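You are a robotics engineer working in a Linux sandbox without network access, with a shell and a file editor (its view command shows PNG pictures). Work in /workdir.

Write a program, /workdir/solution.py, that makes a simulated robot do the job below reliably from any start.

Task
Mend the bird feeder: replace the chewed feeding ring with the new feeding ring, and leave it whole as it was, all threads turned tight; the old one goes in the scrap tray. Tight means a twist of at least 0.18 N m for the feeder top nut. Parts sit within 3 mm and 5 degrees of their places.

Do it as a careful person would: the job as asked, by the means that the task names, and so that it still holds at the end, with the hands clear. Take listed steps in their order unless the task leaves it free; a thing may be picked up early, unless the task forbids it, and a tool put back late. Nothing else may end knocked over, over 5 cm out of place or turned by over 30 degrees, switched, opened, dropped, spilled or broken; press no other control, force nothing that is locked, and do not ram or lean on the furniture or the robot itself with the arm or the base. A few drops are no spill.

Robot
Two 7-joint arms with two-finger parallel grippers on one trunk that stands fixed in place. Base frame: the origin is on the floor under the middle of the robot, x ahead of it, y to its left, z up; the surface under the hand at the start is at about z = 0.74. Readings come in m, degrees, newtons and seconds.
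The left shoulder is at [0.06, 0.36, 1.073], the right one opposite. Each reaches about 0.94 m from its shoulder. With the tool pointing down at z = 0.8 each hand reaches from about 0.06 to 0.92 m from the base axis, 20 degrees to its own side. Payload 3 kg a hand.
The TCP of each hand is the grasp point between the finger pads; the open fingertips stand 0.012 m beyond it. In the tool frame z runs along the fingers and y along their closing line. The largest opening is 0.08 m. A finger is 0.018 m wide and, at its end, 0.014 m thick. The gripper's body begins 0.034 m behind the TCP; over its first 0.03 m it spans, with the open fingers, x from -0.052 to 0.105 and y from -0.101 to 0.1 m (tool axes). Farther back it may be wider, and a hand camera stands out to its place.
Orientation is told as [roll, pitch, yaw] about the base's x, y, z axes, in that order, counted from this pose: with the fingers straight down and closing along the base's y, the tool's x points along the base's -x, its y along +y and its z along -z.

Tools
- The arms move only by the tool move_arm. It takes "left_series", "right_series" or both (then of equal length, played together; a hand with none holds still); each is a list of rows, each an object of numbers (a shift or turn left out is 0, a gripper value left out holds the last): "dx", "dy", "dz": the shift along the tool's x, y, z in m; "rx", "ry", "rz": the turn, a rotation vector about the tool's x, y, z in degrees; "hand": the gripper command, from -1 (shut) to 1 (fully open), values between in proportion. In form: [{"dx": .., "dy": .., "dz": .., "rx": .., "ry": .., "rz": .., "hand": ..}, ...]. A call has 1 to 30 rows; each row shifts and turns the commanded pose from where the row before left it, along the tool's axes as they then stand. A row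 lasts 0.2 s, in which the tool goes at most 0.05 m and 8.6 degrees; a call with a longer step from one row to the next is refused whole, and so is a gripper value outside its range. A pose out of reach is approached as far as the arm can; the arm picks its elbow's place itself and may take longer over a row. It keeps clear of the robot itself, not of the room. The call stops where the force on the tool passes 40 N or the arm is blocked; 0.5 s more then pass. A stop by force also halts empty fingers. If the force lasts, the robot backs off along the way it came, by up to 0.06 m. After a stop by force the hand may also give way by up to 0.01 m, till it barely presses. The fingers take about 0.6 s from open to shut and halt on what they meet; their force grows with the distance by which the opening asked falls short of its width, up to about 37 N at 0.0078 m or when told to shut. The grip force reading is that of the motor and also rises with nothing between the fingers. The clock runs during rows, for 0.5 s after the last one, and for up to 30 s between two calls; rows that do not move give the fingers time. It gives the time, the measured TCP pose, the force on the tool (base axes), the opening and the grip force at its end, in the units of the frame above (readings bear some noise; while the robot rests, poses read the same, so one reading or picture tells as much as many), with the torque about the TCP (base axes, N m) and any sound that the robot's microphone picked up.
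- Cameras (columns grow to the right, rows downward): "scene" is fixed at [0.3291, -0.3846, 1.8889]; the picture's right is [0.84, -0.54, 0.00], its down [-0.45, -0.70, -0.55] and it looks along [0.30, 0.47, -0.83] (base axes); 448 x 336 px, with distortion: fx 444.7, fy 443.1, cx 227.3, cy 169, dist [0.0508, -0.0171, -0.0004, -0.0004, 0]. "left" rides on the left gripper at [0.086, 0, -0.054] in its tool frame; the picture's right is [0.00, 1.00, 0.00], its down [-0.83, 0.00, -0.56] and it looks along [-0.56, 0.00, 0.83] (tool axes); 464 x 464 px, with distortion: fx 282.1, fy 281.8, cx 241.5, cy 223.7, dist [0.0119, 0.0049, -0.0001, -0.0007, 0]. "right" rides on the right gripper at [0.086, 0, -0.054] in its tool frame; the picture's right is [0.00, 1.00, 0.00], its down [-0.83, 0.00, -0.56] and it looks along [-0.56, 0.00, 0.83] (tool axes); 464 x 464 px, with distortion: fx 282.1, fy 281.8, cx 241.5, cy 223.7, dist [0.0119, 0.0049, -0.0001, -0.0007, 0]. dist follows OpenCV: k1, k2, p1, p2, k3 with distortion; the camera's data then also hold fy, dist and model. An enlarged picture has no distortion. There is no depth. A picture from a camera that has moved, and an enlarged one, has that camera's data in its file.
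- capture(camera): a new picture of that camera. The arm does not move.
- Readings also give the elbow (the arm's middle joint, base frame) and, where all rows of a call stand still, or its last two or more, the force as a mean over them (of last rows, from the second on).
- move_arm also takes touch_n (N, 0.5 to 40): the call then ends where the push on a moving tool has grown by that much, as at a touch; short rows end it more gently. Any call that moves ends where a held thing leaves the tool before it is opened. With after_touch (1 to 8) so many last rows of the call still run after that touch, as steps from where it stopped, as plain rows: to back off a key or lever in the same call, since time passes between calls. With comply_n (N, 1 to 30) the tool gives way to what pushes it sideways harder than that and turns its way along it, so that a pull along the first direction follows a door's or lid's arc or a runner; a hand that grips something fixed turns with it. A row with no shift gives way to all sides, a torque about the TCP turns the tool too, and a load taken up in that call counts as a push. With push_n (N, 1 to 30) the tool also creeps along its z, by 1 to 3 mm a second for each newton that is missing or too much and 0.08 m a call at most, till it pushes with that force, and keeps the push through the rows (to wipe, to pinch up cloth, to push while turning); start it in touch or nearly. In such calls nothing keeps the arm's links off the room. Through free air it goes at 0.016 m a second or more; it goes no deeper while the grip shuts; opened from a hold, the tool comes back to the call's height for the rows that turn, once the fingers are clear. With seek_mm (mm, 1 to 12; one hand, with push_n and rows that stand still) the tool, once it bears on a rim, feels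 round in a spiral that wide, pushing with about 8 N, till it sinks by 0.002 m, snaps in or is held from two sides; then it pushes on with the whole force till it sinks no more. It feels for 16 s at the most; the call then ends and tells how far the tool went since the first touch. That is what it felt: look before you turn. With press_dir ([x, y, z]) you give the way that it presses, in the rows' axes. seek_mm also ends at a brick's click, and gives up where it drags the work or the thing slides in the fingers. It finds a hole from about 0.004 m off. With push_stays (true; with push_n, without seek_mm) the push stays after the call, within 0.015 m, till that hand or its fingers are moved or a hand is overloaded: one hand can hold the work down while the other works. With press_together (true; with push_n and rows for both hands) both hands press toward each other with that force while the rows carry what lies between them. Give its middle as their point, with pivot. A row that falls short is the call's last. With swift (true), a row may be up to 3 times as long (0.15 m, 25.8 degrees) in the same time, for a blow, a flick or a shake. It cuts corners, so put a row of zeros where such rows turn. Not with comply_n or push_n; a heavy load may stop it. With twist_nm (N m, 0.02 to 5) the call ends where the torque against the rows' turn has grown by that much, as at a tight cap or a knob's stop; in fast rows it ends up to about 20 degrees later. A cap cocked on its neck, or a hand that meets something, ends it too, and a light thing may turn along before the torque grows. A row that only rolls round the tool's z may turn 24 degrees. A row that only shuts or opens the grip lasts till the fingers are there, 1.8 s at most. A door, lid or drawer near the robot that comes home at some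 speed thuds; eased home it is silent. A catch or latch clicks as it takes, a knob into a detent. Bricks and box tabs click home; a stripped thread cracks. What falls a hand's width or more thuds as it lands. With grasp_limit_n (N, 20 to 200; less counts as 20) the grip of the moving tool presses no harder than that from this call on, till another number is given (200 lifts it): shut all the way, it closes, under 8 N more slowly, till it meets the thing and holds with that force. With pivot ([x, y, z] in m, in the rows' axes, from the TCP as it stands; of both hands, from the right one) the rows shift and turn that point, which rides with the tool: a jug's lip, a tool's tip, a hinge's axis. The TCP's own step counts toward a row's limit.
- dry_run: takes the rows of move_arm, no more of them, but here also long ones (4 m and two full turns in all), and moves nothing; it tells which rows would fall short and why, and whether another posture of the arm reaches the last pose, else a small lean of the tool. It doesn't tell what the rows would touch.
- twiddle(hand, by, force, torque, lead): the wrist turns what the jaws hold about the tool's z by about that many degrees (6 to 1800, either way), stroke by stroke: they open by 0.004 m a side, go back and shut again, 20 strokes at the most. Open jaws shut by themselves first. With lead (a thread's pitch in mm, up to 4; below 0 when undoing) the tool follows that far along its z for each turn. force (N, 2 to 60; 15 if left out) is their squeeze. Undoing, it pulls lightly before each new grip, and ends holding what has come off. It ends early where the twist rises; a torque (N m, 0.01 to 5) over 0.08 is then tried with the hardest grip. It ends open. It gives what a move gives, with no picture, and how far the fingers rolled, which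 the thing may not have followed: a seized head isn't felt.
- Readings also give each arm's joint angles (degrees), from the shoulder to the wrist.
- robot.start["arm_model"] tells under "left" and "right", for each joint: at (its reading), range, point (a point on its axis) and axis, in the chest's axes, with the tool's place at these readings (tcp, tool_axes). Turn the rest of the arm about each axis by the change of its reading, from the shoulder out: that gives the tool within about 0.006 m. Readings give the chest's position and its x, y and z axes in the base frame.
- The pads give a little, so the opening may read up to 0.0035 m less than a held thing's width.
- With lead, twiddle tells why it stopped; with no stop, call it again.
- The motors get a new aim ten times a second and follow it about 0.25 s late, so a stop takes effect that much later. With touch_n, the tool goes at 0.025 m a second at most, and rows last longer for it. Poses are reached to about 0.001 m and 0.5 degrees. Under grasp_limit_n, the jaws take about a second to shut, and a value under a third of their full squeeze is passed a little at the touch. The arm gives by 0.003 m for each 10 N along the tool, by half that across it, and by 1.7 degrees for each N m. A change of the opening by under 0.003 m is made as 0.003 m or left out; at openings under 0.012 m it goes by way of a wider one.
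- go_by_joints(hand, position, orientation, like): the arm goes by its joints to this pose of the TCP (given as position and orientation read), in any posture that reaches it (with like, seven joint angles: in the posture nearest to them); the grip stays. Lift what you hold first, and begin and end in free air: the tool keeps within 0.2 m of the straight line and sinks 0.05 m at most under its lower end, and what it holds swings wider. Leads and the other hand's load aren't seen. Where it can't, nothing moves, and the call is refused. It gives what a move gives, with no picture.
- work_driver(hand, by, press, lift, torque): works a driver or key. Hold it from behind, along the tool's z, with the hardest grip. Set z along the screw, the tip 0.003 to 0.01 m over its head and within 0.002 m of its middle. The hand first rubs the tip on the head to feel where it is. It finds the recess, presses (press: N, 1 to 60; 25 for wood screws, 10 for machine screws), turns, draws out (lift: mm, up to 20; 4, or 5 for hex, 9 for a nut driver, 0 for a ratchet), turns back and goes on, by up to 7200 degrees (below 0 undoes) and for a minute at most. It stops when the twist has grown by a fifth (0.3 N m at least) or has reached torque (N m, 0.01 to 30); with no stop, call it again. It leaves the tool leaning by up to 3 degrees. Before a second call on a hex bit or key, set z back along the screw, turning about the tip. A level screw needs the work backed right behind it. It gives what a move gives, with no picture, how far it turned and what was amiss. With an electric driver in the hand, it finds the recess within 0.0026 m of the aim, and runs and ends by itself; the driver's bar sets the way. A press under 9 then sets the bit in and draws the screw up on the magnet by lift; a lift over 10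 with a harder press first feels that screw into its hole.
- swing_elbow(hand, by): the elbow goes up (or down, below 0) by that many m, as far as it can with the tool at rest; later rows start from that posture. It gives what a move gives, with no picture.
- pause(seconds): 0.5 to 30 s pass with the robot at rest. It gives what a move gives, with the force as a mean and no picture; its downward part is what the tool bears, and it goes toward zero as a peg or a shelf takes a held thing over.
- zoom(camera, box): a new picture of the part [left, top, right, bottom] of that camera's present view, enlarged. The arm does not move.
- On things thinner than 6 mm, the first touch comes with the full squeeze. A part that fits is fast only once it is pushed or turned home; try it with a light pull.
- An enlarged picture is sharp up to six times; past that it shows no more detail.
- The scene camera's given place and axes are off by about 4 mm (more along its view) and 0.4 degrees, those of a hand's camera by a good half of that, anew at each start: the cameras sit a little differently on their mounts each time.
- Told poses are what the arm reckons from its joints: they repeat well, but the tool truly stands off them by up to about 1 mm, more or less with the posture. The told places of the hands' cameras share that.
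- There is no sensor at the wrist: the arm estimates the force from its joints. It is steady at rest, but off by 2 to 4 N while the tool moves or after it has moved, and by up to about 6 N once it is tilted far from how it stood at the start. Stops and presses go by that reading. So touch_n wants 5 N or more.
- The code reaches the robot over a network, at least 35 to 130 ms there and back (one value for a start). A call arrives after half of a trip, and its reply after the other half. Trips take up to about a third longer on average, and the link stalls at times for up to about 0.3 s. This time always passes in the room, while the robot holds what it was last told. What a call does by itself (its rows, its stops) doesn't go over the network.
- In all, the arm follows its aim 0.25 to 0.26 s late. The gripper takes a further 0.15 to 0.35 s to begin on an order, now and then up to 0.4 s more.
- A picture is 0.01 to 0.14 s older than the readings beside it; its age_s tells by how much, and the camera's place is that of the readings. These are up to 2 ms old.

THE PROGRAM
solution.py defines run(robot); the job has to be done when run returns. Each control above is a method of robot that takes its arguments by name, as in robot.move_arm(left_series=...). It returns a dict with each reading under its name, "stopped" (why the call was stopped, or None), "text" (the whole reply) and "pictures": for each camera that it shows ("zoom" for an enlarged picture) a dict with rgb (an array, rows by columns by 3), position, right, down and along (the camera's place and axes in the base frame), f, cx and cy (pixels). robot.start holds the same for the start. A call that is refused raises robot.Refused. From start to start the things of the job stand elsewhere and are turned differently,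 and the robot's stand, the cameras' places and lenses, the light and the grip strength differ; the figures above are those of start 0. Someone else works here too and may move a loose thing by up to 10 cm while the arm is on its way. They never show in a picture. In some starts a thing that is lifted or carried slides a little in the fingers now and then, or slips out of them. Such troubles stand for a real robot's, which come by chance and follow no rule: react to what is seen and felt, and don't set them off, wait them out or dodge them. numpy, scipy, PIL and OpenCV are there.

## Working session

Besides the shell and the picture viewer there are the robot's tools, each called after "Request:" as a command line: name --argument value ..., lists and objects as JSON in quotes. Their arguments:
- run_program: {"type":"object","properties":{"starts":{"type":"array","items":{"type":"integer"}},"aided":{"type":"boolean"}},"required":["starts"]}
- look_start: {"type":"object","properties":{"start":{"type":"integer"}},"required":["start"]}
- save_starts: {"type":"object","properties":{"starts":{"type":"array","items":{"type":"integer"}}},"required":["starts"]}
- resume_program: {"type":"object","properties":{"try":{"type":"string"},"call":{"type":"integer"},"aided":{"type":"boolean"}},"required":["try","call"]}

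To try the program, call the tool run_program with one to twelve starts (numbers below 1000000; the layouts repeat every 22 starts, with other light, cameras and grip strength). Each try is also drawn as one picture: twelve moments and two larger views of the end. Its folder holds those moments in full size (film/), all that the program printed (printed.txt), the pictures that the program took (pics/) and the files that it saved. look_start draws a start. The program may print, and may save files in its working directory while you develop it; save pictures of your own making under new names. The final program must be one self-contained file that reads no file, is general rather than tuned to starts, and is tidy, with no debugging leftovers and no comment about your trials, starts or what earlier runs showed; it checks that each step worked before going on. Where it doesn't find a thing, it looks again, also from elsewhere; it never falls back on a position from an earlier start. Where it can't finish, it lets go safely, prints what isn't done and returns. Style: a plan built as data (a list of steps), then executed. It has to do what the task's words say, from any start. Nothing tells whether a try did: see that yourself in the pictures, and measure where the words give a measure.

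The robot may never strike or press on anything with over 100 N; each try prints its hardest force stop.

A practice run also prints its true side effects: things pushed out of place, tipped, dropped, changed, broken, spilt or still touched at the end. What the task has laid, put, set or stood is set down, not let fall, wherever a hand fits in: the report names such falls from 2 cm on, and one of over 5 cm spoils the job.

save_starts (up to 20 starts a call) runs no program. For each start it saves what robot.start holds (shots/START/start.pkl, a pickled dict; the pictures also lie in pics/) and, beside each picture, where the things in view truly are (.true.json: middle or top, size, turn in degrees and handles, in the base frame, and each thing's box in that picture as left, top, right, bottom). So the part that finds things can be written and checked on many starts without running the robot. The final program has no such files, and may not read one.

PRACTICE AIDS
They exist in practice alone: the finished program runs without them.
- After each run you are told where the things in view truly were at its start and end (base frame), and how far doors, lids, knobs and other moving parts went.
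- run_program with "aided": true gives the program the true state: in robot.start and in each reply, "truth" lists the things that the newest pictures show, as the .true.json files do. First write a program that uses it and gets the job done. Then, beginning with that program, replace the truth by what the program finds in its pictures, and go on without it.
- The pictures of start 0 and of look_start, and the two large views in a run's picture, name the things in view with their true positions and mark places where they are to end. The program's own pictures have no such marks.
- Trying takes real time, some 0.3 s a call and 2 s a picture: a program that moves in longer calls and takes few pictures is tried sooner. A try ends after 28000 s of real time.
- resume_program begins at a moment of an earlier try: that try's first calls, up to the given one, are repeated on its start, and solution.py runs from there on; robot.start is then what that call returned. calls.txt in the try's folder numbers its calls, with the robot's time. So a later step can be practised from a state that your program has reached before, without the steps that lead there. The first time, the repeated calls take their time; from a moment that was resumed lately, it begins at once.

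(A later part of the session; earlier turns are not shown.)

```bash
cd /workdir/dev; cat src/60_job.py
```

```text
# ---------------------------------------------------------------- the work

PITCH, THREAD = 0.00125, 0.007   # the nut's rise in a turn, and from its seat to where it comes free
TWIST = 0.35                     # N m; well over the 0.18 asked for, as the wrist's reading is rough
PRESS = 15                       # N; holds the feeder down on the table against that twist
# Where to try next, from the spot that was measured, when a part does not go in.
SEEK = [np.zeros(3)] * 2 + list(around(0.0012, 0.0, np.arange(5) * 0.8 * np.pi))


class Job(Bench):
    """The steps of the job. Each one starts from whatever state the bench is in, so it can be tried again."""

    # -- taking and putting down

    def holder(self, name):
        return next((hand for hand in self.hands if hand.part == name), None)

    def way_to(self, name, hands, grips):
        """The first of the grips in which one of the hands can take the part, or None."""
        without = self.stack if name in self.stack else [name]
        ways = (self.approach(hands, grip, self.at[name], without, 0.003) for grip in grips)
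        return next(filter(None, ways), None)

    def come_to(self, name, way):
        """Bring an open hand round a part. False if the part was not where it was thought to be."""
        hand, mounted = way.hand, name in self.stack
        self.clear_for(hand)
        if hand.opening < 0.078:
            hand.open()
        if not hand.mount_error and not self.examine(hand, name):
            self.search(hand, name)
            return False
        if mounted and not self.check_feeder(hand, way.stance.standoff):
            return False
        self.travel(hand, way.grip.stance(self.at[name], way.stance.yaw).standoff)
        moved = self.close_up(hand, name)
        if moved is None:
            self.search(hand, 'dish' if mounted else name)
        if moved is None or moved > 0.012:
            return False
        stance = way.grip.stance(self.at[name], way.stance.yaw)
        hand.go(stance.toward(hand.aim, 0.5), step=0.015)
        touched = hand.go(hand.corrected(stance), step=0.005, touch_n=9)
        if touched and np.linalg.norm(hand.pose.p - stance.pose.p) > 0.003:
            hand.go(stance.standoff, step=0.015)
            return False
        return True

    def check_feeder(self, hand, stance):
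        """Look at the feeder from over a stance. False if it had been moved."""
        self.travel(hand, stance.shifted(UP * max(0, self.level + 0.23 - stance.pose.p[2])))
        moved = self.close_up(hand, 'dish', 0.015)
        if moved is None:
            self.search(hand, 'dish')
        return moved is not None and moved < 0.015

    def pick_up(self, name, hand, grips):
        """Pick a part up, from the table or off the rod: in one of the grips, else in any. Gives the hand with it."""
        for _ in range(24 if self.on_rim(name) else 6):
            if self.holder(name):
                return self.holder(name)
            if name in self.stack:
                self.make_way(name, self.at[name])
            way = self.way_to(name, [hand], grips)
            if not way and name not in self.stack:
                rim = self.ground(name, self.middle(name)).rim
                way = self.way_to(name, self.hands, any_grips(name, self.at[name].lean, rim))
            NOTE('way', self, name, way)
            if not way:
                self.fetch_from_under_roof(name)
            elif self.come_to(name, way):
                way.hand.shut(name, way.grip)
                if not self.lift(way.hand):
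                    self.let_go(way.hand, self.at[name])
                    self.check_feeder(way.hand, way.hand.aim)
                    if not self.on_rim(name):
                        raise Trouble(f'the {name} does not come away')
        raise Trouble(f'the hand did not get to the {name}')

    def fetch_from_under_roof(self, name):
        """Move a loose part that no hand can get at, with the roof out of the way meanwhile."""
        if name in self.stack or self.stack[-1] != 'roof' or self.off_axis(self.middle(name)) > 0.15:
            raise Trouble(f'no hand can get at the {name}')
        self.park('roof')
        self.park(name)
        self.mount('roof')

    def take(self, name, hand, grip):
        """Get a part into that hand and grip, by way of other grips and spots if it has fallen or is hemmed in."""
        for _ in range(5):
            holder = self.pick_up(name, hand, [grip])
            if holder is hand and hand.grip.like(grip):
                return
            self.put_aside(holder, holder.pose.p, (hand, grip))
        raise Trouble(f'the {name} cannot be held as it has to be')

    def make_way(self, name, pose):
        """Move a loose part that keeps the hand from holding a part at a pose on the feeder."""
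        def free(*without):
            return self.approach(self.hands[:1], GRIPS[name], pose, [*self.stack, name, *without], 0.003)

        if not free() and not any(hand.part for hand in self.hands):
            for other in GRIPS:
                if other not in self.stack and free(other):
                    return self.park(other)

    def lift(self, hand):
        """Raise the part just gripped until it is free. False, with the part back down, if it holds on."""
        name, start = hand.part, hand.aim
        mounted = name in self.stack
        axis = self.at['dish'].axis if mounted else UP
        if self.on_rim(name):
            free = self.ease_off_rim(hand)
        else:
            free = not hand.go(start.shifted(axis * 0.012), step=0.003, touch_n=6 if name == 'nut' and mounted else 12)
        if not free:
            hand.go(start, step=0.003, touch_n=14)
            return False
        if mounted:
            self.stack.remove(name)
            hand.go(start.shifted(axis * (SEAT['tip'] + 0.018 - SEAT[name])), step=0.012)
        self.inspect(hand)
        return True

    def on_rim(self, name):
        """Whether a loose part leans on the rim of the dish, where it may be caught."""
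        beyond = self.off_axis(self.middle(name)) - SHAPES['dish'].radius
        return 8 < self.at[name].lean < 50 and abs(beyond) < SHAPES[name].radius

    def ease_off_rim(self, hand):
        """Draw the part up. True if it was free; if it takes the dish along, the dish's weight is left to work on it.

        The part creeps in the fingers meanwhile, so it then needs a new grip in any case.
        """
        slack, start, axis, free = hand.force[2], hand.aim, hand.load.axis, True
        for rise in (0.008, 0.013, 0.018):
            hand.go(start.shifted(axis * rise), step=0.003)
            for _ in range(4):
                NOTE('pull', self, hand, rise, slack)
                if hand.force[2] > slack - 5:
                    break
                free = False
                hand.wait(5)
        return free

    def lower(self, hand, stance, axis, force):
        """Lower the tool along an axis toward a stance until its part touches. Gives how far short it stays."""
        def over():
            return (hand.pose.p - stance.pose.p) @ axis

        if over() < 0.012 or not hand.go(hand.corrected(stance.shifted(axis * 0.008)), step=0.005, touch_n=force + 2):
            hand.go(hand.aim.shifted(axis * (-over() - 0.009)), step=0.002, touch_n=force)
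        NOTE('lowered', self, hand, over())
        return over()

    def let_go(self, hand, pose):
        """Open the fingers, draw back, and see whether the part has stayed at a pose."""
        name = hand.part
        self.note(name, pose)
        hand.open(hand.grip.width + 0.014)
        hand.go(hand.aim.standoff, step=0.015)
        hand.open()
        if self.close_up(hand, name) is None:
            if name in self.stack:
                self.stack.remove(name)
            self.search(hand, name)

    def set_down(self, hand, spot, without=(), also=None):
        """Carry the part to a spot on the table or in the tray and release it. False if something is in the way."""
        name = hand.part
        way = self.approach([hand], landing(name, hand.grip)[1], spot, [name, *without], 0.002, True, also)
        if not way:
            return False
        self.travel(hand, way.stance.shifted(UP * 0.03))
        with contextlib.suppress(Trouble):
            self.inspect(hand)
        if self.lower(hand, landing(name, hand.grip)[1].stance(spot, way.stance.yaw), UP, 6) > 0.009:
            hand.go(hand.aim.shifted(UP * 0.04), step=0.015)
            return False
        self.let_go(hand, upright(*hand.load.p[:2], spot.p[2]) if hand.load.lean < 30 else hand.load)
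        return True

    def put_aside(self, hand, near, *takers):
        """Put the hand's part on a free spot of the table."""
        tried = []
        for _ in range(3):
            spot = self.parking(hand, near, takers, tried)
            NOTE('spot', self, hand.part, spot)
            if self.set_down(hand, spot):
                return
            tried.append(spot.p)
        raise Trouble(f'the {hand.part} could not be set down')

    def park(self, name):
        """Put a part aside, to be mounted later."""
        hand, grip = self.hands[0], GRIPS[name]
        self.put_aside(self.pick_up(name, hand, [grip]), self.at['dish'].p - [0.08, 0, 0], (hand, grip))

    # -- the rings

    def ready_new_ring(self):
        """Stand the new ring where it can be held from the side and leaves room at the feeder, if it is not there."""
        name, hand = 'new ring', self.hands[0]
        if not self.holder(name) and self.gap(self.middle(name)[None], [name]) < 0.04 and not self.examine(hand, name):
            self.search(hand, name)
        needs = (self.at[name], [name]), (self.seat(name), self.stack)
        free = all(self.approach([hand], GRIPS[name], pose, without, 0.01) for pose, without in needs)
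        if self.holder(name) or self.at[name].lean > 8 or not free:
            holder = self.pick_up(name, hand, [RING_FROM_ABOVE])
            self.put_aside(holder, self.at['dish'].p + [0, 0.15 * hand.side, 0], (hand, GRIPS[name]))

    def tray_hand(self):
        return min(self.hands, key=lambda h: np.linalg.norm(self.at['tray'].p - h.arm.points[0]))

    def take_old_ring_off(self):
        """Stand the old ring on the table, if possible within reach of the hand nearest to the tray."""
        holder = self.pick_up('old ring', self.hands[0], [GRIPS['old ring']])
        takers = [(hand, RING_FROM_ABOVE) for hand in (self.tray_hand(), holder)]
        self.put_aside(holder, (self.at['dish'].p + self.at['tray'].p) / 2, *takers)

    def in_tray(self):
        place = self.at['tray'].into(self.middle('old ring'))
        return bool(np.all(np.abs(place[:2]) < Tray.half[:2] - 0.02) and place[2] < Tray.floor + 0.032)

    def across_tray(self, yaw):
        """Whether fingers at that yaw would open along the tray's long side."""
        return abs(tool_axes(yaw)[:, 1] @ self.at['tray'].R[:, 0]) > 0.8

    def scrap_old_ring(self):
        hand = self.tray_hand()
        self.take('old ring', hand, RING_FROM_ABOVE)
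        for stance in self.viewpoints(hand, self.at['tray'].p, 0.14)[:1]:
            self.travel(hand, stance)
        if self.close_up(hand, 'tray', 0.015) is None:
            self.search(hand, 'tray')
        floor = upright(*self.at['tray'].p[:2], self.level + Tray.floor)
        if not self.set_down(hand, floor, ['tray'], self.across_tray) or not self.in_tray():
            raise Trouble('the old ring is not in the tray')

    # -- building up

    def rod_view(self, hand, yaw):
        """The stance from which the camera sees the rod's tip past, or through, the part."""
        stance = hand.grip.stance(self.seat('tip').shifted(UP * 0.025), yaw)
        return stance.shifted(-stance.pose.R[:, 0] * (0.08 if hand.grip.tilt < 45 else 0))

    def yaw_to_mount(self, hand):
        way = self.approach([hand], hand.grip, self.seat(hand.part), [*self.stack, hand.part], 0.002, True,
                            lambda yaw: self.can_stand(hand, self.rod_view(hand, yaw)))
        if not way:
            raise Trouble(f'the hand has no room to put the {hand.part} on')
        return way.stance.yaw

    def aim_at_rod(self, hand, yaw):
        """Hold the part over the feeder and measure the rod's tip. Gives the pose that the part is to take."""
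        name = hand.part
        for _ in range(4):
            tip = self.seat('tip')
            self.travel(hand, self.rod_view(hand, yaw))
            self.inspect(hand)
            view = hand.look(tip.out(around(0.035 if hand.grip.tilt < 45 else 0.025, 0.0, CIRCLE)))
            others = self.things(['rod'])
            rough = locate(view, [(SHAPES['tip'], 0.0)], [tip], others, 0.012, (0.002, 0.0005, 0.01, 1))
            NOTE('seen', self, 'tip', rough)
            if rough:
                self.note('dish', self.at['dish'].shifted((rough.p - tip.p) * [1, 1, 0]))
                goal = self.seat(name)
                if name == 'tube':
                    ring = locate(view, self.group('new ring'), [self.seat('new ring')], self.things(['new ring']),
                                  0.002, (0.001, 0.0005, 0.01, 1))
                    NOTE('seen', self, 'new ring', ring)
                    if ring:
                        goal = goal.shifted((ring.p - self.seat('new ring').p) * [1, 1, 0])
                return goal
            self.search(hand, 'dish')
        raise Trouble('the rod does not show')

    def thread_on(self, hand, height=0.0):
        """Put the part over the rod and down to that height over its seat."""
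        name, yaw = hand.part, self.yaw_to_mount(hand)
        for attempt, offset in enumerate(SEEK):
            if attempt % 3 != 2 and (attempt < 2 or self.over_rod(hand)):
                goal = self.aim_at_rod(hand, yaw)
            aim = goal.shifted(offset + goal.axis * height)
            catch = {'tube': 0.008, 'new ring': 0.008}.get(name, SEAT['tip'] + 0.002 - SEAT[name] - height)
            ready = hand.grip.stance(aim.shifted(aim.axis * (catch + 0.005)), yaw)
            if self.over_rod(hand):
                hand.go(ready.shifted(aim.axis * ((hand.pose.p - ready.pose.p) @ aim.axis)), step=0.02)
                if hand.go(hand.corrected(ready.shifted(aim.axis * 0.006)), step=0.005, touch_n=9):
                    hand.go(hand.aim.shifted(UP * 0.01), step=0.005)
            hand.settle(ready, 0.0004)
            over = self.slide_down(hand, aim)
            if over > 0.0028 and abs(over - catch) < 0.004:
                hand.feel_in(-aim.axis)
                over = aim.into(self.inspect(hand).p)[2]
                NOTE('felt', over)
                if 0.0028 < over < catch - 0.004:
                    over = self.slide_down(hand, aim)
            if over < 0.0028:
                return
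            hand.go(hand.aim.shifted(aim.axis * max(0.006, catch + 0.005 - over)), step=0.005)
            if attempt % 3 == 0:
                hand.go(hand.grip.stance(self.seat('tip').shifted(UP * 0.025), yaw), step=0.012)
        raise Trouble(f'the {name} does not go onto the rod')

    def slide_down(self, hand, goal):
        """Lower the part toward a pose until it touches. Gives how far over that pose it stays."""
        over = self.lower(hand, hand.grip.stance(goal, hand.aim.yaw), goal.axis, 7)
        return over if abs(over) < 0.0015 else goal.into(self.inspect(hand).p)[2]

    def over_rod(self, hand):
        return self.seat('tip').into(hand.load.p)[2] > 0.004

    def check_seated(self, name):
        place = self.seat(name).into(self.at[name].p)
        askew = angle(self.at[name].axis, self.at['dish'].axis)
        NOTE('seated', self, name, place, askew)
        if np.linalg.norm(place[:2]) > 0.003 + 0.01 * SEAT[name] or not -0.004 < place[2] < 0.0025 or askew > 3:
            raise Trouble(f'the {name} does not sit in its place')

    def mount(self, name):
        """Put a part in its place on the feeder."""
        hand = self.hands[0]
        self.make_way(name, self.seat(name))
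        self.take(name, hand, GRIPS[name])
        self.thread_on(hand)
        self.stack.append(name)
        self.let_go(hand, hand.load)
        self.check_seated(name)

    def ports_off(self):
        """By how many degrees the new ring has to turn to face as the old one did."""
        return (self.ports['old ring'] - self.ports['new ring'] + 45) % 90 - 45

    def put_new_ring_on(self):
        """Mount the new ring and turn it on its seat, a stroke at a time, to face as the old one did."""
        name, hand, grip = 'new ring', self.hands[0], GRIPS['new ring']
        self.mount(name)
        for _ in range(8):
            ways = {round(w.stance.yaw, -1): w for w in self.approaches([hand], grip, self.at[name], self.stack, 0.005)}
            yaws = longest_run(np.sort(self.yaws(hand, grip.tilt)), lambda yaw: yaw in ways)
            NOTE('turn ring', yaws, self.ports_off())
            if abs(self.ports_off()) <= 2 or len(yaws) < 2:
                break
            start = min(yaws, key=lambda yaw: abs(yaw + self.ports_off() / 2 - np.mean(yaws)))
            if self.come_to(name, ways[start]):
                hand.shut(name, grip)
                seat, end = hand.load, np.clip(start + self.ports_off(), yaws[0], yaws[-1])
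                hand.go(*(grip.stance(seat.shifted(UP * 0.002), yaw) for yaw in (start, end)), turn=4, touch_n=12)
                self.lower(hand, grip.stance(seat, end), seat.axis, 7)
                self.let_go(hand, hand.load)
        self.check_seated(name)
        if abs(self.ports_off()) > 4:
            print(f'The ports of the new ring stay turned by {abs(self.ports_off())} degrees.')

    # -- the nut

    def stroke_range(self, hand):
        """The longest run of yaws through which the hand can turn the nut."""
        def free(yaw):
            stance = GRIPS['nut'].stance(self.seat('nut'), yaw)
            reach, room = hand.arm.reach(stance), self.clearance(stance.pose.out(points), [*self.stack, 'nut'])
            return bool(reach and reach[0] > 8 and room > 0.005)

        points = hand_points(0.04)
        yaws = longest_run(range(-240, 150, 10), free)
        if len(yaws) < 8:
            raise Trouble('the hand has no room to turn the nut')
        return yaws[0], yaws[-1]

    def come_to_nut(self):
        for _ in range(5):
            way = self.way_to('nut', self.hands[:1], [GRIPS['nut']])
            if way and self.come_to('nut', way):
                return
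        raise Trouble('the hand did not get to the nut')

    def nut_gap(self, hand):
        """Measure, with the fingers open round it, how far the nut stands over the roof."""
        nut = self.at['nut']
        view = hand.look(nut.out(np.vstack([around(0.034, z, CIRCLE) for z in (-0.02, 0.02)])))
        for name, radius, lifts in (('roof', 0.008, [0]), ('nut', 0.005, np.arange(-0.003, 0.0031, 0.001))):
            guesses = [self.at[name].shifted(UP * lift) for lift in lifts]
            pose = locate(view, self.group(name), guesses, self.things([name]), radius, (0.002, 0.002, 0.5, 1))
            NOTE('seen', self, name, pose)
            if not pose:
                raise Trouble('the nut is not between the fingers')
            if name == 'roof':
                self.note('dish', self.at['dish'].shifted(pose.p - self.at['roof'].p))
            self.at[name] = Pose(pose.p, self.at['dish'].R)
        gap = self.at['roof'].into(self.at['nut'].p)[2] - (SEAT['nut'] - SEAT['roof'])
        NOTE('gap', self, gap)
        return gap

    def new_grip(self, hand, yaw, measure):
        """Let go of the nut, turn back to a yaw and grip it again. Gives its gap if that is to be measured."""
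        hand.open(0.042)
        hand.roll_to(yaw)
        gap = self.nut_gap(hand) if measure else None
        hand.settle(GRIPS['nut'].stance(self.at['nut'], yaw), 0.0007)
        hand.shut('nut', GRIPS['nut'])
        return gap

    def turn_nut(self, hand, yaw, **options):
        start = hand.aim.yaw
        stopped = hand.roll_to(yaw, (yaw - start) / 360 * PITCH, **options)
        self.at['nut'] = self.at['nut'].shifted(self.at['dish'].axis * (hand.stance.yaw - start) / 360 * PITCH)
        return stopped

    def unscrew(self):
        hand = self.hands[0]
        if 'nut' not in self.stack:
            return
        self.come_to_nut()
        low, high = self.stroke_range(hand)
        for stroke in range(int(2 * THREAD / PITCH * 360 / (high - low))):
            gap = self.new_grip(hand, low, stroke % 3 == 0)
            if gap is not None and gap < 0.0012:
                self.turn_nut(hand, low + 40, turn=8, push_n=PRESS)
                self.turn_nut(hand, high, push_n=4)
            else:
                self.turn_nut(hand, high)
            if self.seat('nut').into(self.at['nut'].p)[2] > THREAD + 0.0003 and self.lift(hand):
                return
        raise Trouble('the nut does not come off')

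    def screw_on(self):
        hand = self.hands[0]
        low, high = self.stroke_range(hand)
        if 'roof' not in self.stack:
            self.mount('roof')
        if 'nut' in self.stack:
            self.come_to_nut()
        else:
            self.take('nut', hand, GRIPS['nut'])
            self.thread_on(hand, THREAD)
            self.stack.append('nut')
            self.at['nut'] = hand.load
            self.turn_nut(hand, low, turn=12, push_n=5)
        idle = []
        for stroke in range(int(2 * THREAD / PITCH * 360 / (high - low))):
            guess = self.seat('nut').into(self.at['nut'].p)[2]
            gap = self.new_grip(hand, high, stroke % 2 == 0 or guess < 0.003)
            free_run = ((guess if gap is None else gap) - 0.0011) / PITCH * 360
            if free_run > 20:
                self.turn_nut(hand, max(low, high - free_run), push_n=6)
                idle.append(hand.torque[2])
            if self.tighten(hand, low, np.median(idle) if idle else 0.15):
                hand.open(0.042)
                gap = self.nut_gap(hand)
                hand.go(hand.aim.shifted(UP * 0.07), step=0.015)
                if gap > 0.0012:
                    raise Trouble('the nut binds before it is down')
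                return
        raise Trouble('the nut does not get tight')

    def tighten(self, hand, low, idle):
        """Turn on slowly, pressing the feeder down so that it stays put. True once the nut is tight.

        idle is the twist that the wrist reads while the nut runs free.
        """
        twists = []
        while hand.aim.yaw > low + 10:
            if twists:
                stopped = self.turn_nut(hand, hand.aim.yaw - 4, turn=3, push_n=PRESS)
            else:
                stopped = self.turn_nut(hand, max(low, hand.aim.yaw - 100), turn=5, push_n=PRESS, twist_nm=0.25)
            twists.append(0.25 if stopped else hand.torque[2] - idle)
            NOTE('twists', np.round(twists, 2), round(idle, 2))
            if min(twists[-2:]) > TWIST and len(twists) > 1 or len(twists) > 10 and np.median(twists) > 0.75 * TWIST:
                self.turn_nut(hand, hand.aim.yaw - 4, turn=3, push_n=PRESS)
                return True
            if max(twists[-3:]) < 0.22:
                twists = []
        return False

    # -- the end

    def check_whole(self):
        """See that the feeder stands whole, and draw the hands back."""
        hand = self.hands[0]
        self.clear_for(hand)
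        if not self.check_feeder(hand, plain(*(self.at['dish'].p + [-0.08, 0, 0.25]))):
            raise Trouble('the feeder is not where it was')
        for name in ('roof', 'nut'):
            if self.close_up(hand, name, 0.005) is None:
                raise Trouble(f'the {name} does not show on the feeder')
            self.check_seated(name)
        for hand in self.hands:
            self.rest(hand)

    def empty(self, hand):
        """Leave a hand open and drawn back, with what it carried on the table."""
        if hand.part and hand.part not in self.stack:
            grip = GRIPS[hand.part]
            self.put_aside(hand, hand.pose.p, (self.hands[0], grip), (hand, grip))
        elif hand.opening < 0.078:
            hand.open()
            hand.go(hand.aim.standoff, step=0.015)

    def recover(self):
        """Get back to a state from which a step can start over."""
        for hand in self.hands:
            if hand.wound and hand.pose.p[2] > self.level + 0.2:
                self.rest(hand)
            self.empty(hand)
            if hand.lost and hand.lost[0] not in self.stack:
                name, pose = hand.lost
                self.at[name] = upright(*pose.p[:2], self.level)
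                self.search(hand, name)
            hand.lost = None

    def put_straight_down(self, hand):
        if hand.part and hand.part not in self.stack:
            hand.go(hand.aim.shifted(UP * (self.level - hand.pose.p[2])), step=0.005, touch_n=6)
            hand.part = None

    def give_up(self):
        """Put down whatever is held, and draw the hands back."""
        for hand, action in itertools.product(self.hands, (self.empty, self.put_straight_down, self.empty, self.rest)):
            with contextlib.suppress(*self.mishaps):
                action(hand)


PLAN = [
    ('find the things', Job.survey),
    ('check the camera on the feeder', Job.measure_feeder),
    ('unscrew the nut', Job.unscrew),
    ('put the nut aside', Job.park, 'nut'),
    ('take the roof off', Job.park, 'roof'),
    ('take the collar off', Job.park, 'collar'),
    ('get the new ring ready', Job.ready_new_ring),
    ('take the tube off', Job.park, 'tube'),
    ('take the chewed ring off', Job.take_old_ring_off),
    ('put the new ring on', Job.put_new_ring_on),
    ('put the tube on', Job.mount, 'tube'),
    ('put the collar on', Job.mount, 'collar'),
    ('put the roof on', Job.mount, 'roof'),
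    ('screw the nut on tight', Job.screw_on),
    ('put the chewed ring in the scrap tray', Job.scrap_old_ring),
    ('check the feeder', Job.check_whole),
]
TRIES = 5


def perform(job, step, arguments):
    """Do a step, starting it over after trouble. Gives the last trouble, or None if it worked."""
    trouble = None
    for _ in range(TRIES):
        try:
            if trouble:
                job.recover()
            step(job, *arguments)
            return None
        except job.mishaps as error:
            trouble = error
            print(f'Trouble: {trouble}.')
    return trouble


def run(robot):
    job = Job(robot)
    for index, (title, step, *arguments) in enumerate(PLAN):
        NOTE('step', job, title)
        if perform(job, step, arguments):
            job.give_up()
            print('Not done: ' + '; '.join(title for title, *_ in PLAN[index:]) + '.')
            return
    print('The feeder is mended and the chewed ring is in the scrap tray.')
```

```bash
cd /workdir/dev; cat src/20_shapes.py src/30_vision.py
```

```text
# ---------------------------------------------------------------- the things

class Turned:
    """A solid of revolution, given by its half section as (radius, height) corners in mm.

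    The first `rims` corners show as edges in a picture. It may come to rest at any of its `leans`.
    """
    GRAIN = 0.00025
    least_edges = 0.33

    def __init__(self, colour, rims, section, leans=(0,), clear=False):
        self.colour, self.rims, self.leans, self.clear = colour, rims, leans, clear
        self.section = np.array(section) / 1000
        self.radius, self.height = self.section.max(0)
        self.size = np.hypot(self.radius, self.height / 2)
        body = np.zeros((int(self.height / self.GRAIN) + 4, int(self.radius / self.GRAIN) + 4), np.uint8)
        cv2.fillPoly(body, [np.round(self.section / self.GRAIN + [0, 1]).astype(np.int32)], 1)
        self.core = cv2.erode(body, np.ones((5, 5), np.uint8))
        self.sides = list(zip(self.section, np.roll(self.section, -1, axis=0)))

    def resting(self, lean, yaw=0.0):
        """Its pose when it leans that much on a level top, with its middle over the origin."""
        R = spin(UP * np.radians(yaw)) @ spin([0, np.radians(lean), 0])
        depth = np.max(self.section @ [np.hypot(*R[:2, 2]), -R[2, 2]])
        return Pose(UP * depth - R[:, 2] * [1, 1, 0] * self.height / 2, R)

    def rests(self):
        yaws = range(0, 180, 10) if self.clear else range(0, 360, 20)   # the clear tube is the same from either end
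        return [self.resting(lean, yaw) for lean in self.leans for yaw in (yaws if lean % 180 else [0])]

    def blocks(self, points):
        """Which points lie inside the opaque material."""
        x, y, z = np.moveaxis(points / self.GRAIN, -1, 0)
        row = np.clip(z + 1.5, 0, self.core.shape[0] - 1).astype(int)
        col = np.clip(np.hypot(x, y) + 0.5, 0, self.core.shape[1] - 1).astype(int)
        return (self.core[row, col] > 0) & (not self.clear)

    def distance(self, points):
        """How far points are from the solid, with its hollows taken as filled."""
        here = np.column_stack([np.hypot(points[:, 0], points[:, 1]), points[:, 2]])
        gap = np.full(len(here), np.inf)
        for a, b in self.sides:
            near = a + np.clip((here - a) @ (b - a) / ((b - a) @ (b - a)), 0, 1)[:, None] * (b - a)
            gap = np.minimum(gap, np.linalg.norm(np.maximum(here - near, 0), axis=1))
        return np.maximum(gap, -here[:, 1])

    def edges(self, eye):
        """Points on the rims, and on the outline as seen from the eye, with their tangents."""
        points, tangents = [], []
        for r, z in self.section[:self.rims]:
            angles = np.linspace(0, 2 * np.pi, int(np.clip(r * 1800, 24, 90)), endpoint=False)
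            points.append(around(r, z, angles))
            tangents.append(around(1.0, 0.0, angles + np.pi / 2))
        for (r0, z0), (r1, z1) in self.sides[:self.rims - 1]:
            if z1 - z0 < 0.005:
                continue
            graze = (r0 + (r1 - r0) * (eye[2] - z0) / (z1 - z0)) / (np.hypot(*eye[:2]) + 1e-9)
            for side in (-1, 1) if abs(graze) < 0.9 else ():
                bearing = np.arctan2(eye[1], eye[0]) + side * np.arccos(graze)
                a, b = around(r0, z0, bearing), around(r1, z1, bearing)
                share = np.linspace(0.1, 0.9, int(np.clip((z1 - z0) * 400, 4, 14)))[:, None]
                points.append(a + share * (b - a))
                tangents.append(np.tile(unit(b - a), (len(share), 1)))
        return np.vstack(points), np.vstack(tangents)

    def corners(self):
        return np.vstack([around(r, z, np.arange(36) * np.pi / 18) for r, z in self.section])

    def skin(self, pitch):
        """Points all over the surface, about a pitch apart."""
        points = []
        for a, b in self.sides:
            count = max(1, round(np.linalg.norm(b - a) / pitch))
            for r, z in a + (np.arange(count)[:, None] + 0.5) / count * (b - a):
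                points.append(around(r, z, np.linspace(0, 2 * np.pi, int(2 * np.pi * r / pitch) + 3)[1:]))
        return np.vstack(points)


class Tray:
    """The scrap tray: a shallow box with its long side along x."""
    colour, clear, radius, height, floor = 'steel', False, 0.085, 0.03, 0.004
    least_edges = 0.7
    half = np.array([0.064, 0.054, 0.0])

    def rests(self):
        return [Pose(np.zeros(3), spin(UP * np.radians(yaw))) for yaw in range(0, 180, 15)]

    def blocks(self, points):
        return np.zeros(points.shape[:-1], bool)

    def distance(self, points):
        return np.linalg.norm(np.maximum(np.abs(points) - self.half - UP * self.height, 0), axis=1)

    def edges(self, eye):
        run = np.linspace(-0.8, 0.8, 14)
        long, short = lattice(run, [-1, 1], [0]), lattice([-1, 1], run, [0])
        tangents = np.repeat(np.eye(3)[:2], len(long), axis=0)
        return np.vstack([long, short]) * self.half + UP * self.height, tangents

    def skin(self, pitch):
        run = np.linspace(-0.95, 0.95, int(0.13 / pitch) + 2)
        return lattice(run, run, [0]) * self.half + UP * self.height


RING_SECTION = [(28.1, 0), (28.05, 35.9), (25.8, 35.9), (24.6, 28.3), (20.3, 28.3), (20.5, 0)]
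PORT_HEIGHT, PORT_RADIUS, RING_WALLS = 0.0147, 0.0057, (0.0204, 0.0281)
SHAPES = {
    'dish': Turned('black', 2, [(77.7, 0), (84.4, 17.6), (81, 17.6), (76, 8), (0, 8), (0, 0)]),
    'rod': Turned('any', 3, [(4, 0), (4, 151.2), (3, 153.2), (0, 153.2), (0, 0)]),
    'tip': Turned('any', 2, [(4, 0), (3, 2), (0, 2), (0, 0)]),
    'old ring': Turned('pale green', 5, RING_SECTION, (0, 22, 90, 180)),
    'new ring': Turned('green', 5, RING_SECTION, (0, 22, 90, 180)),
    'tube': Turned('any', 4, [(24.35, 0), (24.35, 80), (21.2, 80), (21.2, 0)], (0, 90), clear=True),
    'collar': Turned('red', 6, [(16.5, 0), (19.2, 0), (20.8, 5.9), (26.9, 5.9), (26.9, 17.8), (4.4, 17.8),
                                (4.4, 5.9), (16.5, 5.9)], (0, 90, 180)),
    'roof': Turned('copper', 6, [(71.1, 0), (71.1, 1.4), (29.4, 24.5), (12.9, 24.5), (12.9, 43.4), (4.4, 43.4),
                                 (4.4, 22), (28, 22), (68, 0)], (0, 144)),
    'nut': Turned('brass', 4, [(4.2, 0), (13.5, 0), (13.1, 15.5), (10, 20.4), (0, 23), (0, 0)], (0, 90, 158)),
    'tray': Tray(),
}
# Height of each part's foot over the foot of the dish when the feeder is whole.
SEAT = {'dish': 0.0, 'rod': 0.008, 'tip': 0.1592, 'old ring': 0.008, 'new ring': 0.008, 'tube': 0.036,
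        'collar': 0.110, 'roof': 0.106, 'nut': 0.150}
PALE_WOOD = np.array([1.0, 0.91, 0.77])   # the least warmth, as red : green : blue, that shows well as wood
# Hue range in degrees, saturation range, brightness range.
COLOURS = {
    'any': ((0, 360), (0, 1), (0, 1)),
    'wood': ((15, 70), (0.12, 0.68), (0.16, 1)),
    'black': ((0, 360), (0, 1), (0, 0.38)),
    'steel': ((175, 275), (0.04, 0.55), (0.1, 1)),
    'green': ((85, 175), (0.35, 1), (0.04, 1)),
    'pale green': ((60, 185), (0.1, 0.75), (0.08, 1)),
    'red': ((330, 378), (0.3, 1), (0.12, 1)),
    'copper': ((3, 42), (0.3, 1), (0.12, 1)),
    'brass': ((20, 75), (0.25, 1), (0.1, 1)),
}


# ---------------------------------------------------------------- pictures

def camera_pose(picture):
    axes = np.column_stack([picture[k] for k in ('right', 'down', 'along')])
    return Pose(np.array(picture['position'], float), Rotation.from_matrix(axes).as_matrix())


def project(lens, local):
    """Pixels of points given in a camera's axes."""
    x, y = np.moveaxis(local[..., :2] / np.maximum(local[..., 2:], 1e-3), -1, 0)
    if lens.get('dist') is not None:
        k1, k2, p1, p2, _ = lens['dist']
        r2 = np.minimum(x * x + y * y, 2.0)
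        gain = 1 + k1 * r2 + k2 * r2 * r2
        x, y = (x * gain + 2 * p1 * x * y + p2 * (r2 + 2 * x * x),
                y * gain + 2 * p2 * x * y + p1 * (r2 + 2 * y * y))
    return np.stack([lens['cx'] + lens['f'] * x, lens['cy'] + lens.get('fy', lens['f']) * y], -1)


def sample(image, pixels):
    """The picture's values at pixels of any array shape."""
    flat = pixels.reshape(-1, 2).astype(np.float32)
    padded = np.resize(flat, (len(flat) // 2000 + 1, 2000, 2))
    values = cv2.remap(image, padded, None, cv2.INTER_LINEAR, borderMode=cv2.BORDER_REPLICATE)
    return values.reshape(-1, *image.shape[2:])[:len(flat)].reshape(*pixels.shape[:-1], *image.shape[2:])


def in_gripper(points, opening):
    """Which points, in the tool's axes, lie in the fingers or the palm."""
    x, y, z = np.moveaxis(points, -1, 0)
    y, back = np.abs(y) - opening / 2, np.maximum(0, -z - 0.006)
    finger = (np.abs(x) < 0.0115 + 0.2 * back) & (z < 0.0135) & (y > 0.0003) & (y < 0.017 + 1.3 * back)
    return finger | ((z < -0.034) & (np.abs(x) < 0.025))


class View:
    """A picture with its camera's pose and, for a hand's camera, the gripper that may be in the way."""

    def __init__(self, picture, mount_error=None, tool=None, opening=0.0, balance=1.0):
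        self.lens, self.tool, self.opening, self.balance = picture, tool, opening, balance
        self.told = camera_pose(picture)
        self.camera = self.told.carry(mount_error or upright(0, 0, 0))
        self.rgb = np.ascontiguousarray(picture['rgb'], np.float32)
        self.tone = np.log(cv2.GaussianBlur(self.rgb, (0, 0), 0.8) + 25)

    def pixels(self, points):
        return project(self.lens, self.camera.into(points))

    def scale(self, point):
        """Pixels to the metre at a point."""
        return self.lens['f'] / max(0.03, self.camera.into(point)[2])

    def framed(self, pixels):
        return np.all((pixels > 3) & (pixels < np.array(self.rgb.shape[1::-1]) - 4), axis=-1)

    def unhidden(self, points, things):
        """Which points neither the things nor the gripper hide."""
        rays = points[:, None] + unit(self.camera.p - points)[:, None] * np.arange(0.001, 0.15, 0.0012)[:, None]
        ahead = self.camera.into(rays)[..., 2] > 0
        hit = np.zeros(ahead.shape, bool)
        for shape, pose in things:
            hit |= shape.blocks(pose.into(rays))
        free = ~(hit & ahead).any(1)
        return free & self.past_gripper(points) if self.tool else free

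    def past_gripper(self, points):
        reach = np.minimum(np.linalg.norm(points - self.camera.p, axis=1)[:, None], np.arange(0.06, 0.14, 0.003))
        rays = self.camera.p + unit(points - self.camera.p)[:, None] * reach[..., None]
        return ~in_gripper(self.tool.into(rays), self.opening).any(1)

    def hsv(self, gains):
        smooth = cv2.GaussianBlur(self.rgb, (0, 0), 1.0) * gains / 255
        return np.moveaxis(cv2.cvtColor(np.float32(smooth), cv2.COLOR_RGB2HSV), -1, 0)

    @functools.lru_cache(maxsize=4)
    def is_colour(self, colour):
        """A mask of the pixels of a colour. Wood is so pale that a cool cast has to be taken out for it."""
        (h0, h1), (s0, s1), (v0, v1) = COLOURS[colour]
        h, s, v = self.hsv(self.balance if colour == 'wood' else 1.0)
        return np.float32(((h - h0) % 360 <= h1 - h0) & (s >= s0) & (s <= s1) & (v >= v0) & (v <= v1))

    def share(self, colour, points, unseen=0):
        """For each row of points, the share of those in the picture that have the colour."""
        pixels = self.pixels(points)
        seen = self.framed(pixels)
        count = seen.sum(-1)
        return np.where(count >= 6, (sample(self.is_colour(colour), pixels) * seen).sum(-1) / (count + 1e-9), unseen)

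    def cover(self, things):
        """A mask of the pixels that the things take up."""
        mask = np.zeros(self.rgb.shape[:2], np.float32)
        for shape, pose in things:
            if self.camera.into(pose.p)[2] > shape.radius:
                outline = np.clip(self.pixels(pose.out(shape.skin(0.01))), -2000, 2000).astype(np.int32)
                cv2.fillConvexPoly(mask, cv2.convexHull(outline), 1)
        return mask

    def contrast(self, points, others):
        """For each row of points, how much their hue differs from that at a row of others, from 0 to 1."""
        here, there = (np.median(sample(self.tone, self.pixels(p)), axis=1) for p in (points, others))
        gap = np.ptp(here - there, axis=1)
        return gap ** 2 / (gap ** 2 + 0.12 ** 2)

    @functools.lru_cache(maxsize=6)
    def edge_field(self, blur):
        """Edge direction (as a doubled angle) times a strength that levels off at 1."""
        gy, gx = np.gradient(cv2.GaussianBlur(self.tone, (0, 0), blur), axis=(0, 1))
        xx, yy, xy = (gx * gx).sum(2), (gy * gy).sum(2), (gx * gy).sum(2)
        floor = 4 * np.median(xx + yy) + (0.012 / max(1.0, blur)) ** 2
        return np.float32(np.dstack([xx - yy, 2 * xy]) / (xx + yy + floor)[..., None])

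    def outline(self, model, others):
        """The visible edge points of placed shapes, and their normals in the picture."""
        points, tangents = [], []
        for shape, pose in model:
            p, t = shape.edges(pose.into(self.camera.p))
            points.append(pose.out(p))
            tangents.append(t @ pose.R.T)
        points, tangents = np.vstack(points), np.vstack(tangents)
        keep = self.unhidden(points, model + others)
        along = unit(self.pixels(points + 1e-4 * tangents) - self.pixels(points))
        return points[keep], along[keep, ::-1] * [1, -1]

    def nearest_edges(self, pixels, normals, reach):
        """For each pixel: how far along its normal the likeliest edge lies, and how clear it is."""
        steps = np.arange(-int(2 * reach) - 3, int(2 * reach) + 4) / 2
        line = pixels[:, None] + normals[:, None] * steps[:, None]
        aside = normals[:, None, ::-1] * [1.5, -1.5]
        profile = sum(sample(self.tone, line + k * aside) for k in (-1, 0, 1)) / 3
        slope = np.linalg.norm(profile[:, 2:] - profile[:, :-2], axis=2)
        left, mid, right = slope[:, :-2], slope[:, 1:-1], slope[:, 2:]
        steps = steps[2:-2]
        clarity = mid ** 2 / (mid ** 2 + 0.04 ** 2) * ((mid >= left) & (mid > right))
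        best = np.arange(len(pixels)), np.argmax(clarity * mid ** 0.3 * np.exp(-(steps / reach) ** 2), axis=1)
        bend = np.minimum(left[best] - 2 * mid[best] + right[best], -1e-9)
        return steps[best[1]] + np.clip((left[best] - right[best]) / bend, -1, 1) / 4, clarity[best]


def placed(group, pose):
    """A group is a list of (shape, height over the group's foot); this gives each shape its pose."""
    return [(shape, pose.shifted(pose.axis * lift)) for shape, lift in group]


def scores(view, group, pose, others, offsets, step):
    """How well edges and colours bear out the group at each offset from a pose: (edges, colours)."""
    model = placed(group, pose)
    points, normals = view.outline(model, others)
    useful = view.framed(view.pixels(points + offsets[::len(offsets) // 30 + 1, None])).any(0)
    keep = np.flatnonzero(useful)[::useful.sum() // 140 + 1]
    pixels = view.pixels(points[keep] + offsets[:, None])
    nx, ny = normals[keep].T
    blur = max(0.3, 0.4 * step * view.scale(pose.p + UP * group[-1][1]))
    field = sample(view.edge_field(round(blur, 1)), pixels)
    seen = view.framed(pixels)
    agree = (field[..., 0] * (nx * nx - ny * ny) + field[..., 1] * 2 * nx * ny) * seen
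    edges = agree.sum(1) / np.maximum(seen.sum(1), max(36, 0.5 * len(keep)))
    colours = np.ones(len(offsets))
    for shape, place in model:
        skin = place.out(shape.skin(shape.radius / 3))
        shows = view.unhidden(skin, model + others)
        if shows.mean() > 0.15 or len(model) == 1:
            skin = skin[shows][::shows.sum() // 40 + 1]
            colours = np.minimum(colours, view.share(shape.colour, skin + offsets[:, None], 1))
    return edges, colours


def fit(views, group, pose, others, slack, reach=0.002, calibrate=False):
    """Slide a group onto the edges in the views.

    slack: how far it may plausibly be off (level, in height, in lean, in yaw; m and degrees).
    With calibrate, the error of the camera's mount is fitted as well. Gives (pose, mount error).
    """
    level, height, lean, yaw = slack
    spread = np.r_[level, level, height, np.radians([lean, lean, yaw]),
                   np.array([0.003] * 3 + [0.005] * 3) * (1 if calibrate else 1e-6)]
    change = np.zeros(12)
    for shrink in (1, 0.6, 0.35, 0.2, 0.2):
        rows, gaps, clarities, widths = [], [], [], []
        for view in views:
            points, normals = view.outline(placed(group, pose), others)
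            keep = view.framed(view.pixels(points))
            points, normals = points[keep], normals[keep]
            if not len(points):
                continue
            pixels, local = view.pixels(points), view.camera.into(points)
            width = max(1.5, reach * shrink * view.scale(points.mean(0)))
            gap, clarity = view.nearest_edges(pixels, normals, width)
            pull = np.column_stack([((project(view.lens, local + 1e-5 * e) - pixels) * normals).sum(1) * 1e5
                                    for e in np.eye(3)])
            world = pull @ view.camera.R.T
            rows.append(np.hstack([world, np.cross(points - pose.p, world), -pull, -np.cross(local, pull)]))
            gaps.append(gap), clarities.append(clarity), widths.append(np.full(len(gap), width))
        if not rows:
            break
        rows, gaps, clarities, widths = np.vstack(rows) * spread, *map(np.concatenate, (gaps, clarities, widths))
        step = np.zeros(12)
        for soft in (1.0, 0.6, 0.4, 0.3):
            weight = clarities / (1 + ((gaps - rows @ step) / (soft * widths)) ** 2) ** 2 / (0.8 * widths) ** 2
            step = np.linalg.solve(rows.T @ (rows * weight[:, None]) + np.eye(12), rows.T @ (weight * gaps) - change)
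        change += step
        step *= spread
        pose = Pose(pose.p + step[:3], spin(step[3:6]) @ pose.R)
        for view in views:
            view.camera = view.camera.carry(Pose(step[6:9], spin(step[9:])))
    return pose, views[0].told.inverse().carry(views[0].camera)


def peaks(offsets, values, apart, count):
    """Indices of the best values that lie some way apart."""
    values, best = values.copy(), []
    while len(best) < count and np.isfinite(values).any():
        best.append(np.argmax(values))
        values[np.linalg.norm(offsets - offsets[best[-1]], axis=1) < apart] = -np.inf
    return best


def agreement(view, group, pose, others):
    """How well edges and colours bear out the group at a pose, each from 0 to 1."""
    return [values[0] for values in scores(view, group, pose, others, np.zeros((1, 3)), 0.0005)]


def locate(view, group, guesses, others, radius, slack):
    """The pose of the group within a radius of one of the guesses, or None."""
    size = max(shape.radius for shape, _ in group)
    step = min(max(radius / 14, 0.0005), size / 6, 0.006)
    offsets, rough = disc(radius, step), []
    for guess in guesses:
        edges, colours = scores(view, group, guess, others, offsets, step)
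        merit = edges + 0.5 * np.minimum(colours, 0.6)
        rough += [(merit[i], guess.shifted(offsets[i])) for i in peaks(offsets, merit, size / 2, 2)]
    rough.sort(key=first, reverse=True)
    best, best_merit = None, 0
    for merit, pose in rough[:3]:
        if merit < max(0.2, rough[0][0] - 0.15):
            break
        fine = max(step / 3, 0.0004)
        offsets = disc(5 * fine, fine)
        pose = pose.shifted(offsets[np.argmax(scores(view, group, pose, others, offsets, fine)[0])])
        pose = fit([view], group, pose, others, slack, min(0.002, size / 4))[0]
        edges, colours = agreement(view, group, pose, others)
        NOTE('locate', view, group, pose, others, edges, colours)
        merit = edges + 0.5 * min(colours, 0.6)
        if edges > group[0][0].least_edges and colours > 0.25 and merit > best_merit:
            best, best_merit = pose, merit
    return best


def port_bearing(view, foot, things):
    """Which way the four ports of an upright feeding ring face, from 0 to 90 degrees."""
    def rims(lift=0.0, wider=0.0, onward=0.0):
        phases = np.arange(24) * np.pi / 12 + onward / PORT_RADIUS
        aside, up, _ = around(PORT_RADIUS + wider, 0.0, phases).T
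        bearings = np.radians(np.arange(360).reshape(4, 90, 1))
        walls = [around(r, PORT_HEIGHT + lift + up, bearings + np.arcsin(aside / r)) for r in RING_WALLS]
        return foot + np.concatenate(walls, axis=2)

    def change(a, b):
        return np.sum((sample(tone, view.pixels(a)) - sample(tone, view.pixels(b))) ** 2, axis=-1)

    tone = np.log(cv2.GaussianBlur(view.rgb, (0, 0), 1.2) + 10)   # brings out the ring's dark inside
    seen, merits = view.unhidden(rims().reshape(-1, 3), things).reshape(4, 90, -1), []
    for lift in np.arange(-2, 3) * 0.0007:
        across = change(rims(lift, wider=-0.0004), rims(lift, wider=0.0004))
        along = change(rims(lift, onward=-0.0004), rims(lift, onward=0.0004))
        agree = seen * (across - along) / (across + along + 0.3 ** 2)
        merits.append(agree.sum((0, 2)) / np.sqrt(seen.sum((0, 2)) + 1))
    return np.argmax(gaussian_filter1d(merits, 1.5, mode='wrap').max(0))


def salience(view, shape, spots, known):
    """How much something new of the shape's colour stands out over each spot, best with bare wood round it."""
    middles = spots[:, None] + UP * min(shape.radius, shape.height / 2)
    inside = middles + disc(0.8 * shape.radius, shape.radius / 3)
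    outside = middles + around(shape.radius + 0.03, 0.0, np.arange(24) * np.pi / 12)
    new = 1 - np.minimum(1, 2 * sample(view.cover(known), view.pixels(inside)).mean(1))
    return new * view.share(shape.colour, inside) ** 0.5 * view.share('wood', outside) * view.contrast(inside, outside)


def likely_spots(view, shape, spots, known):
    merit = salience(view, shape, spots, known)
    return [spots[i] for i in peaks(spots, merit, 0.06, 5) if merit[i] > 0.12]
```

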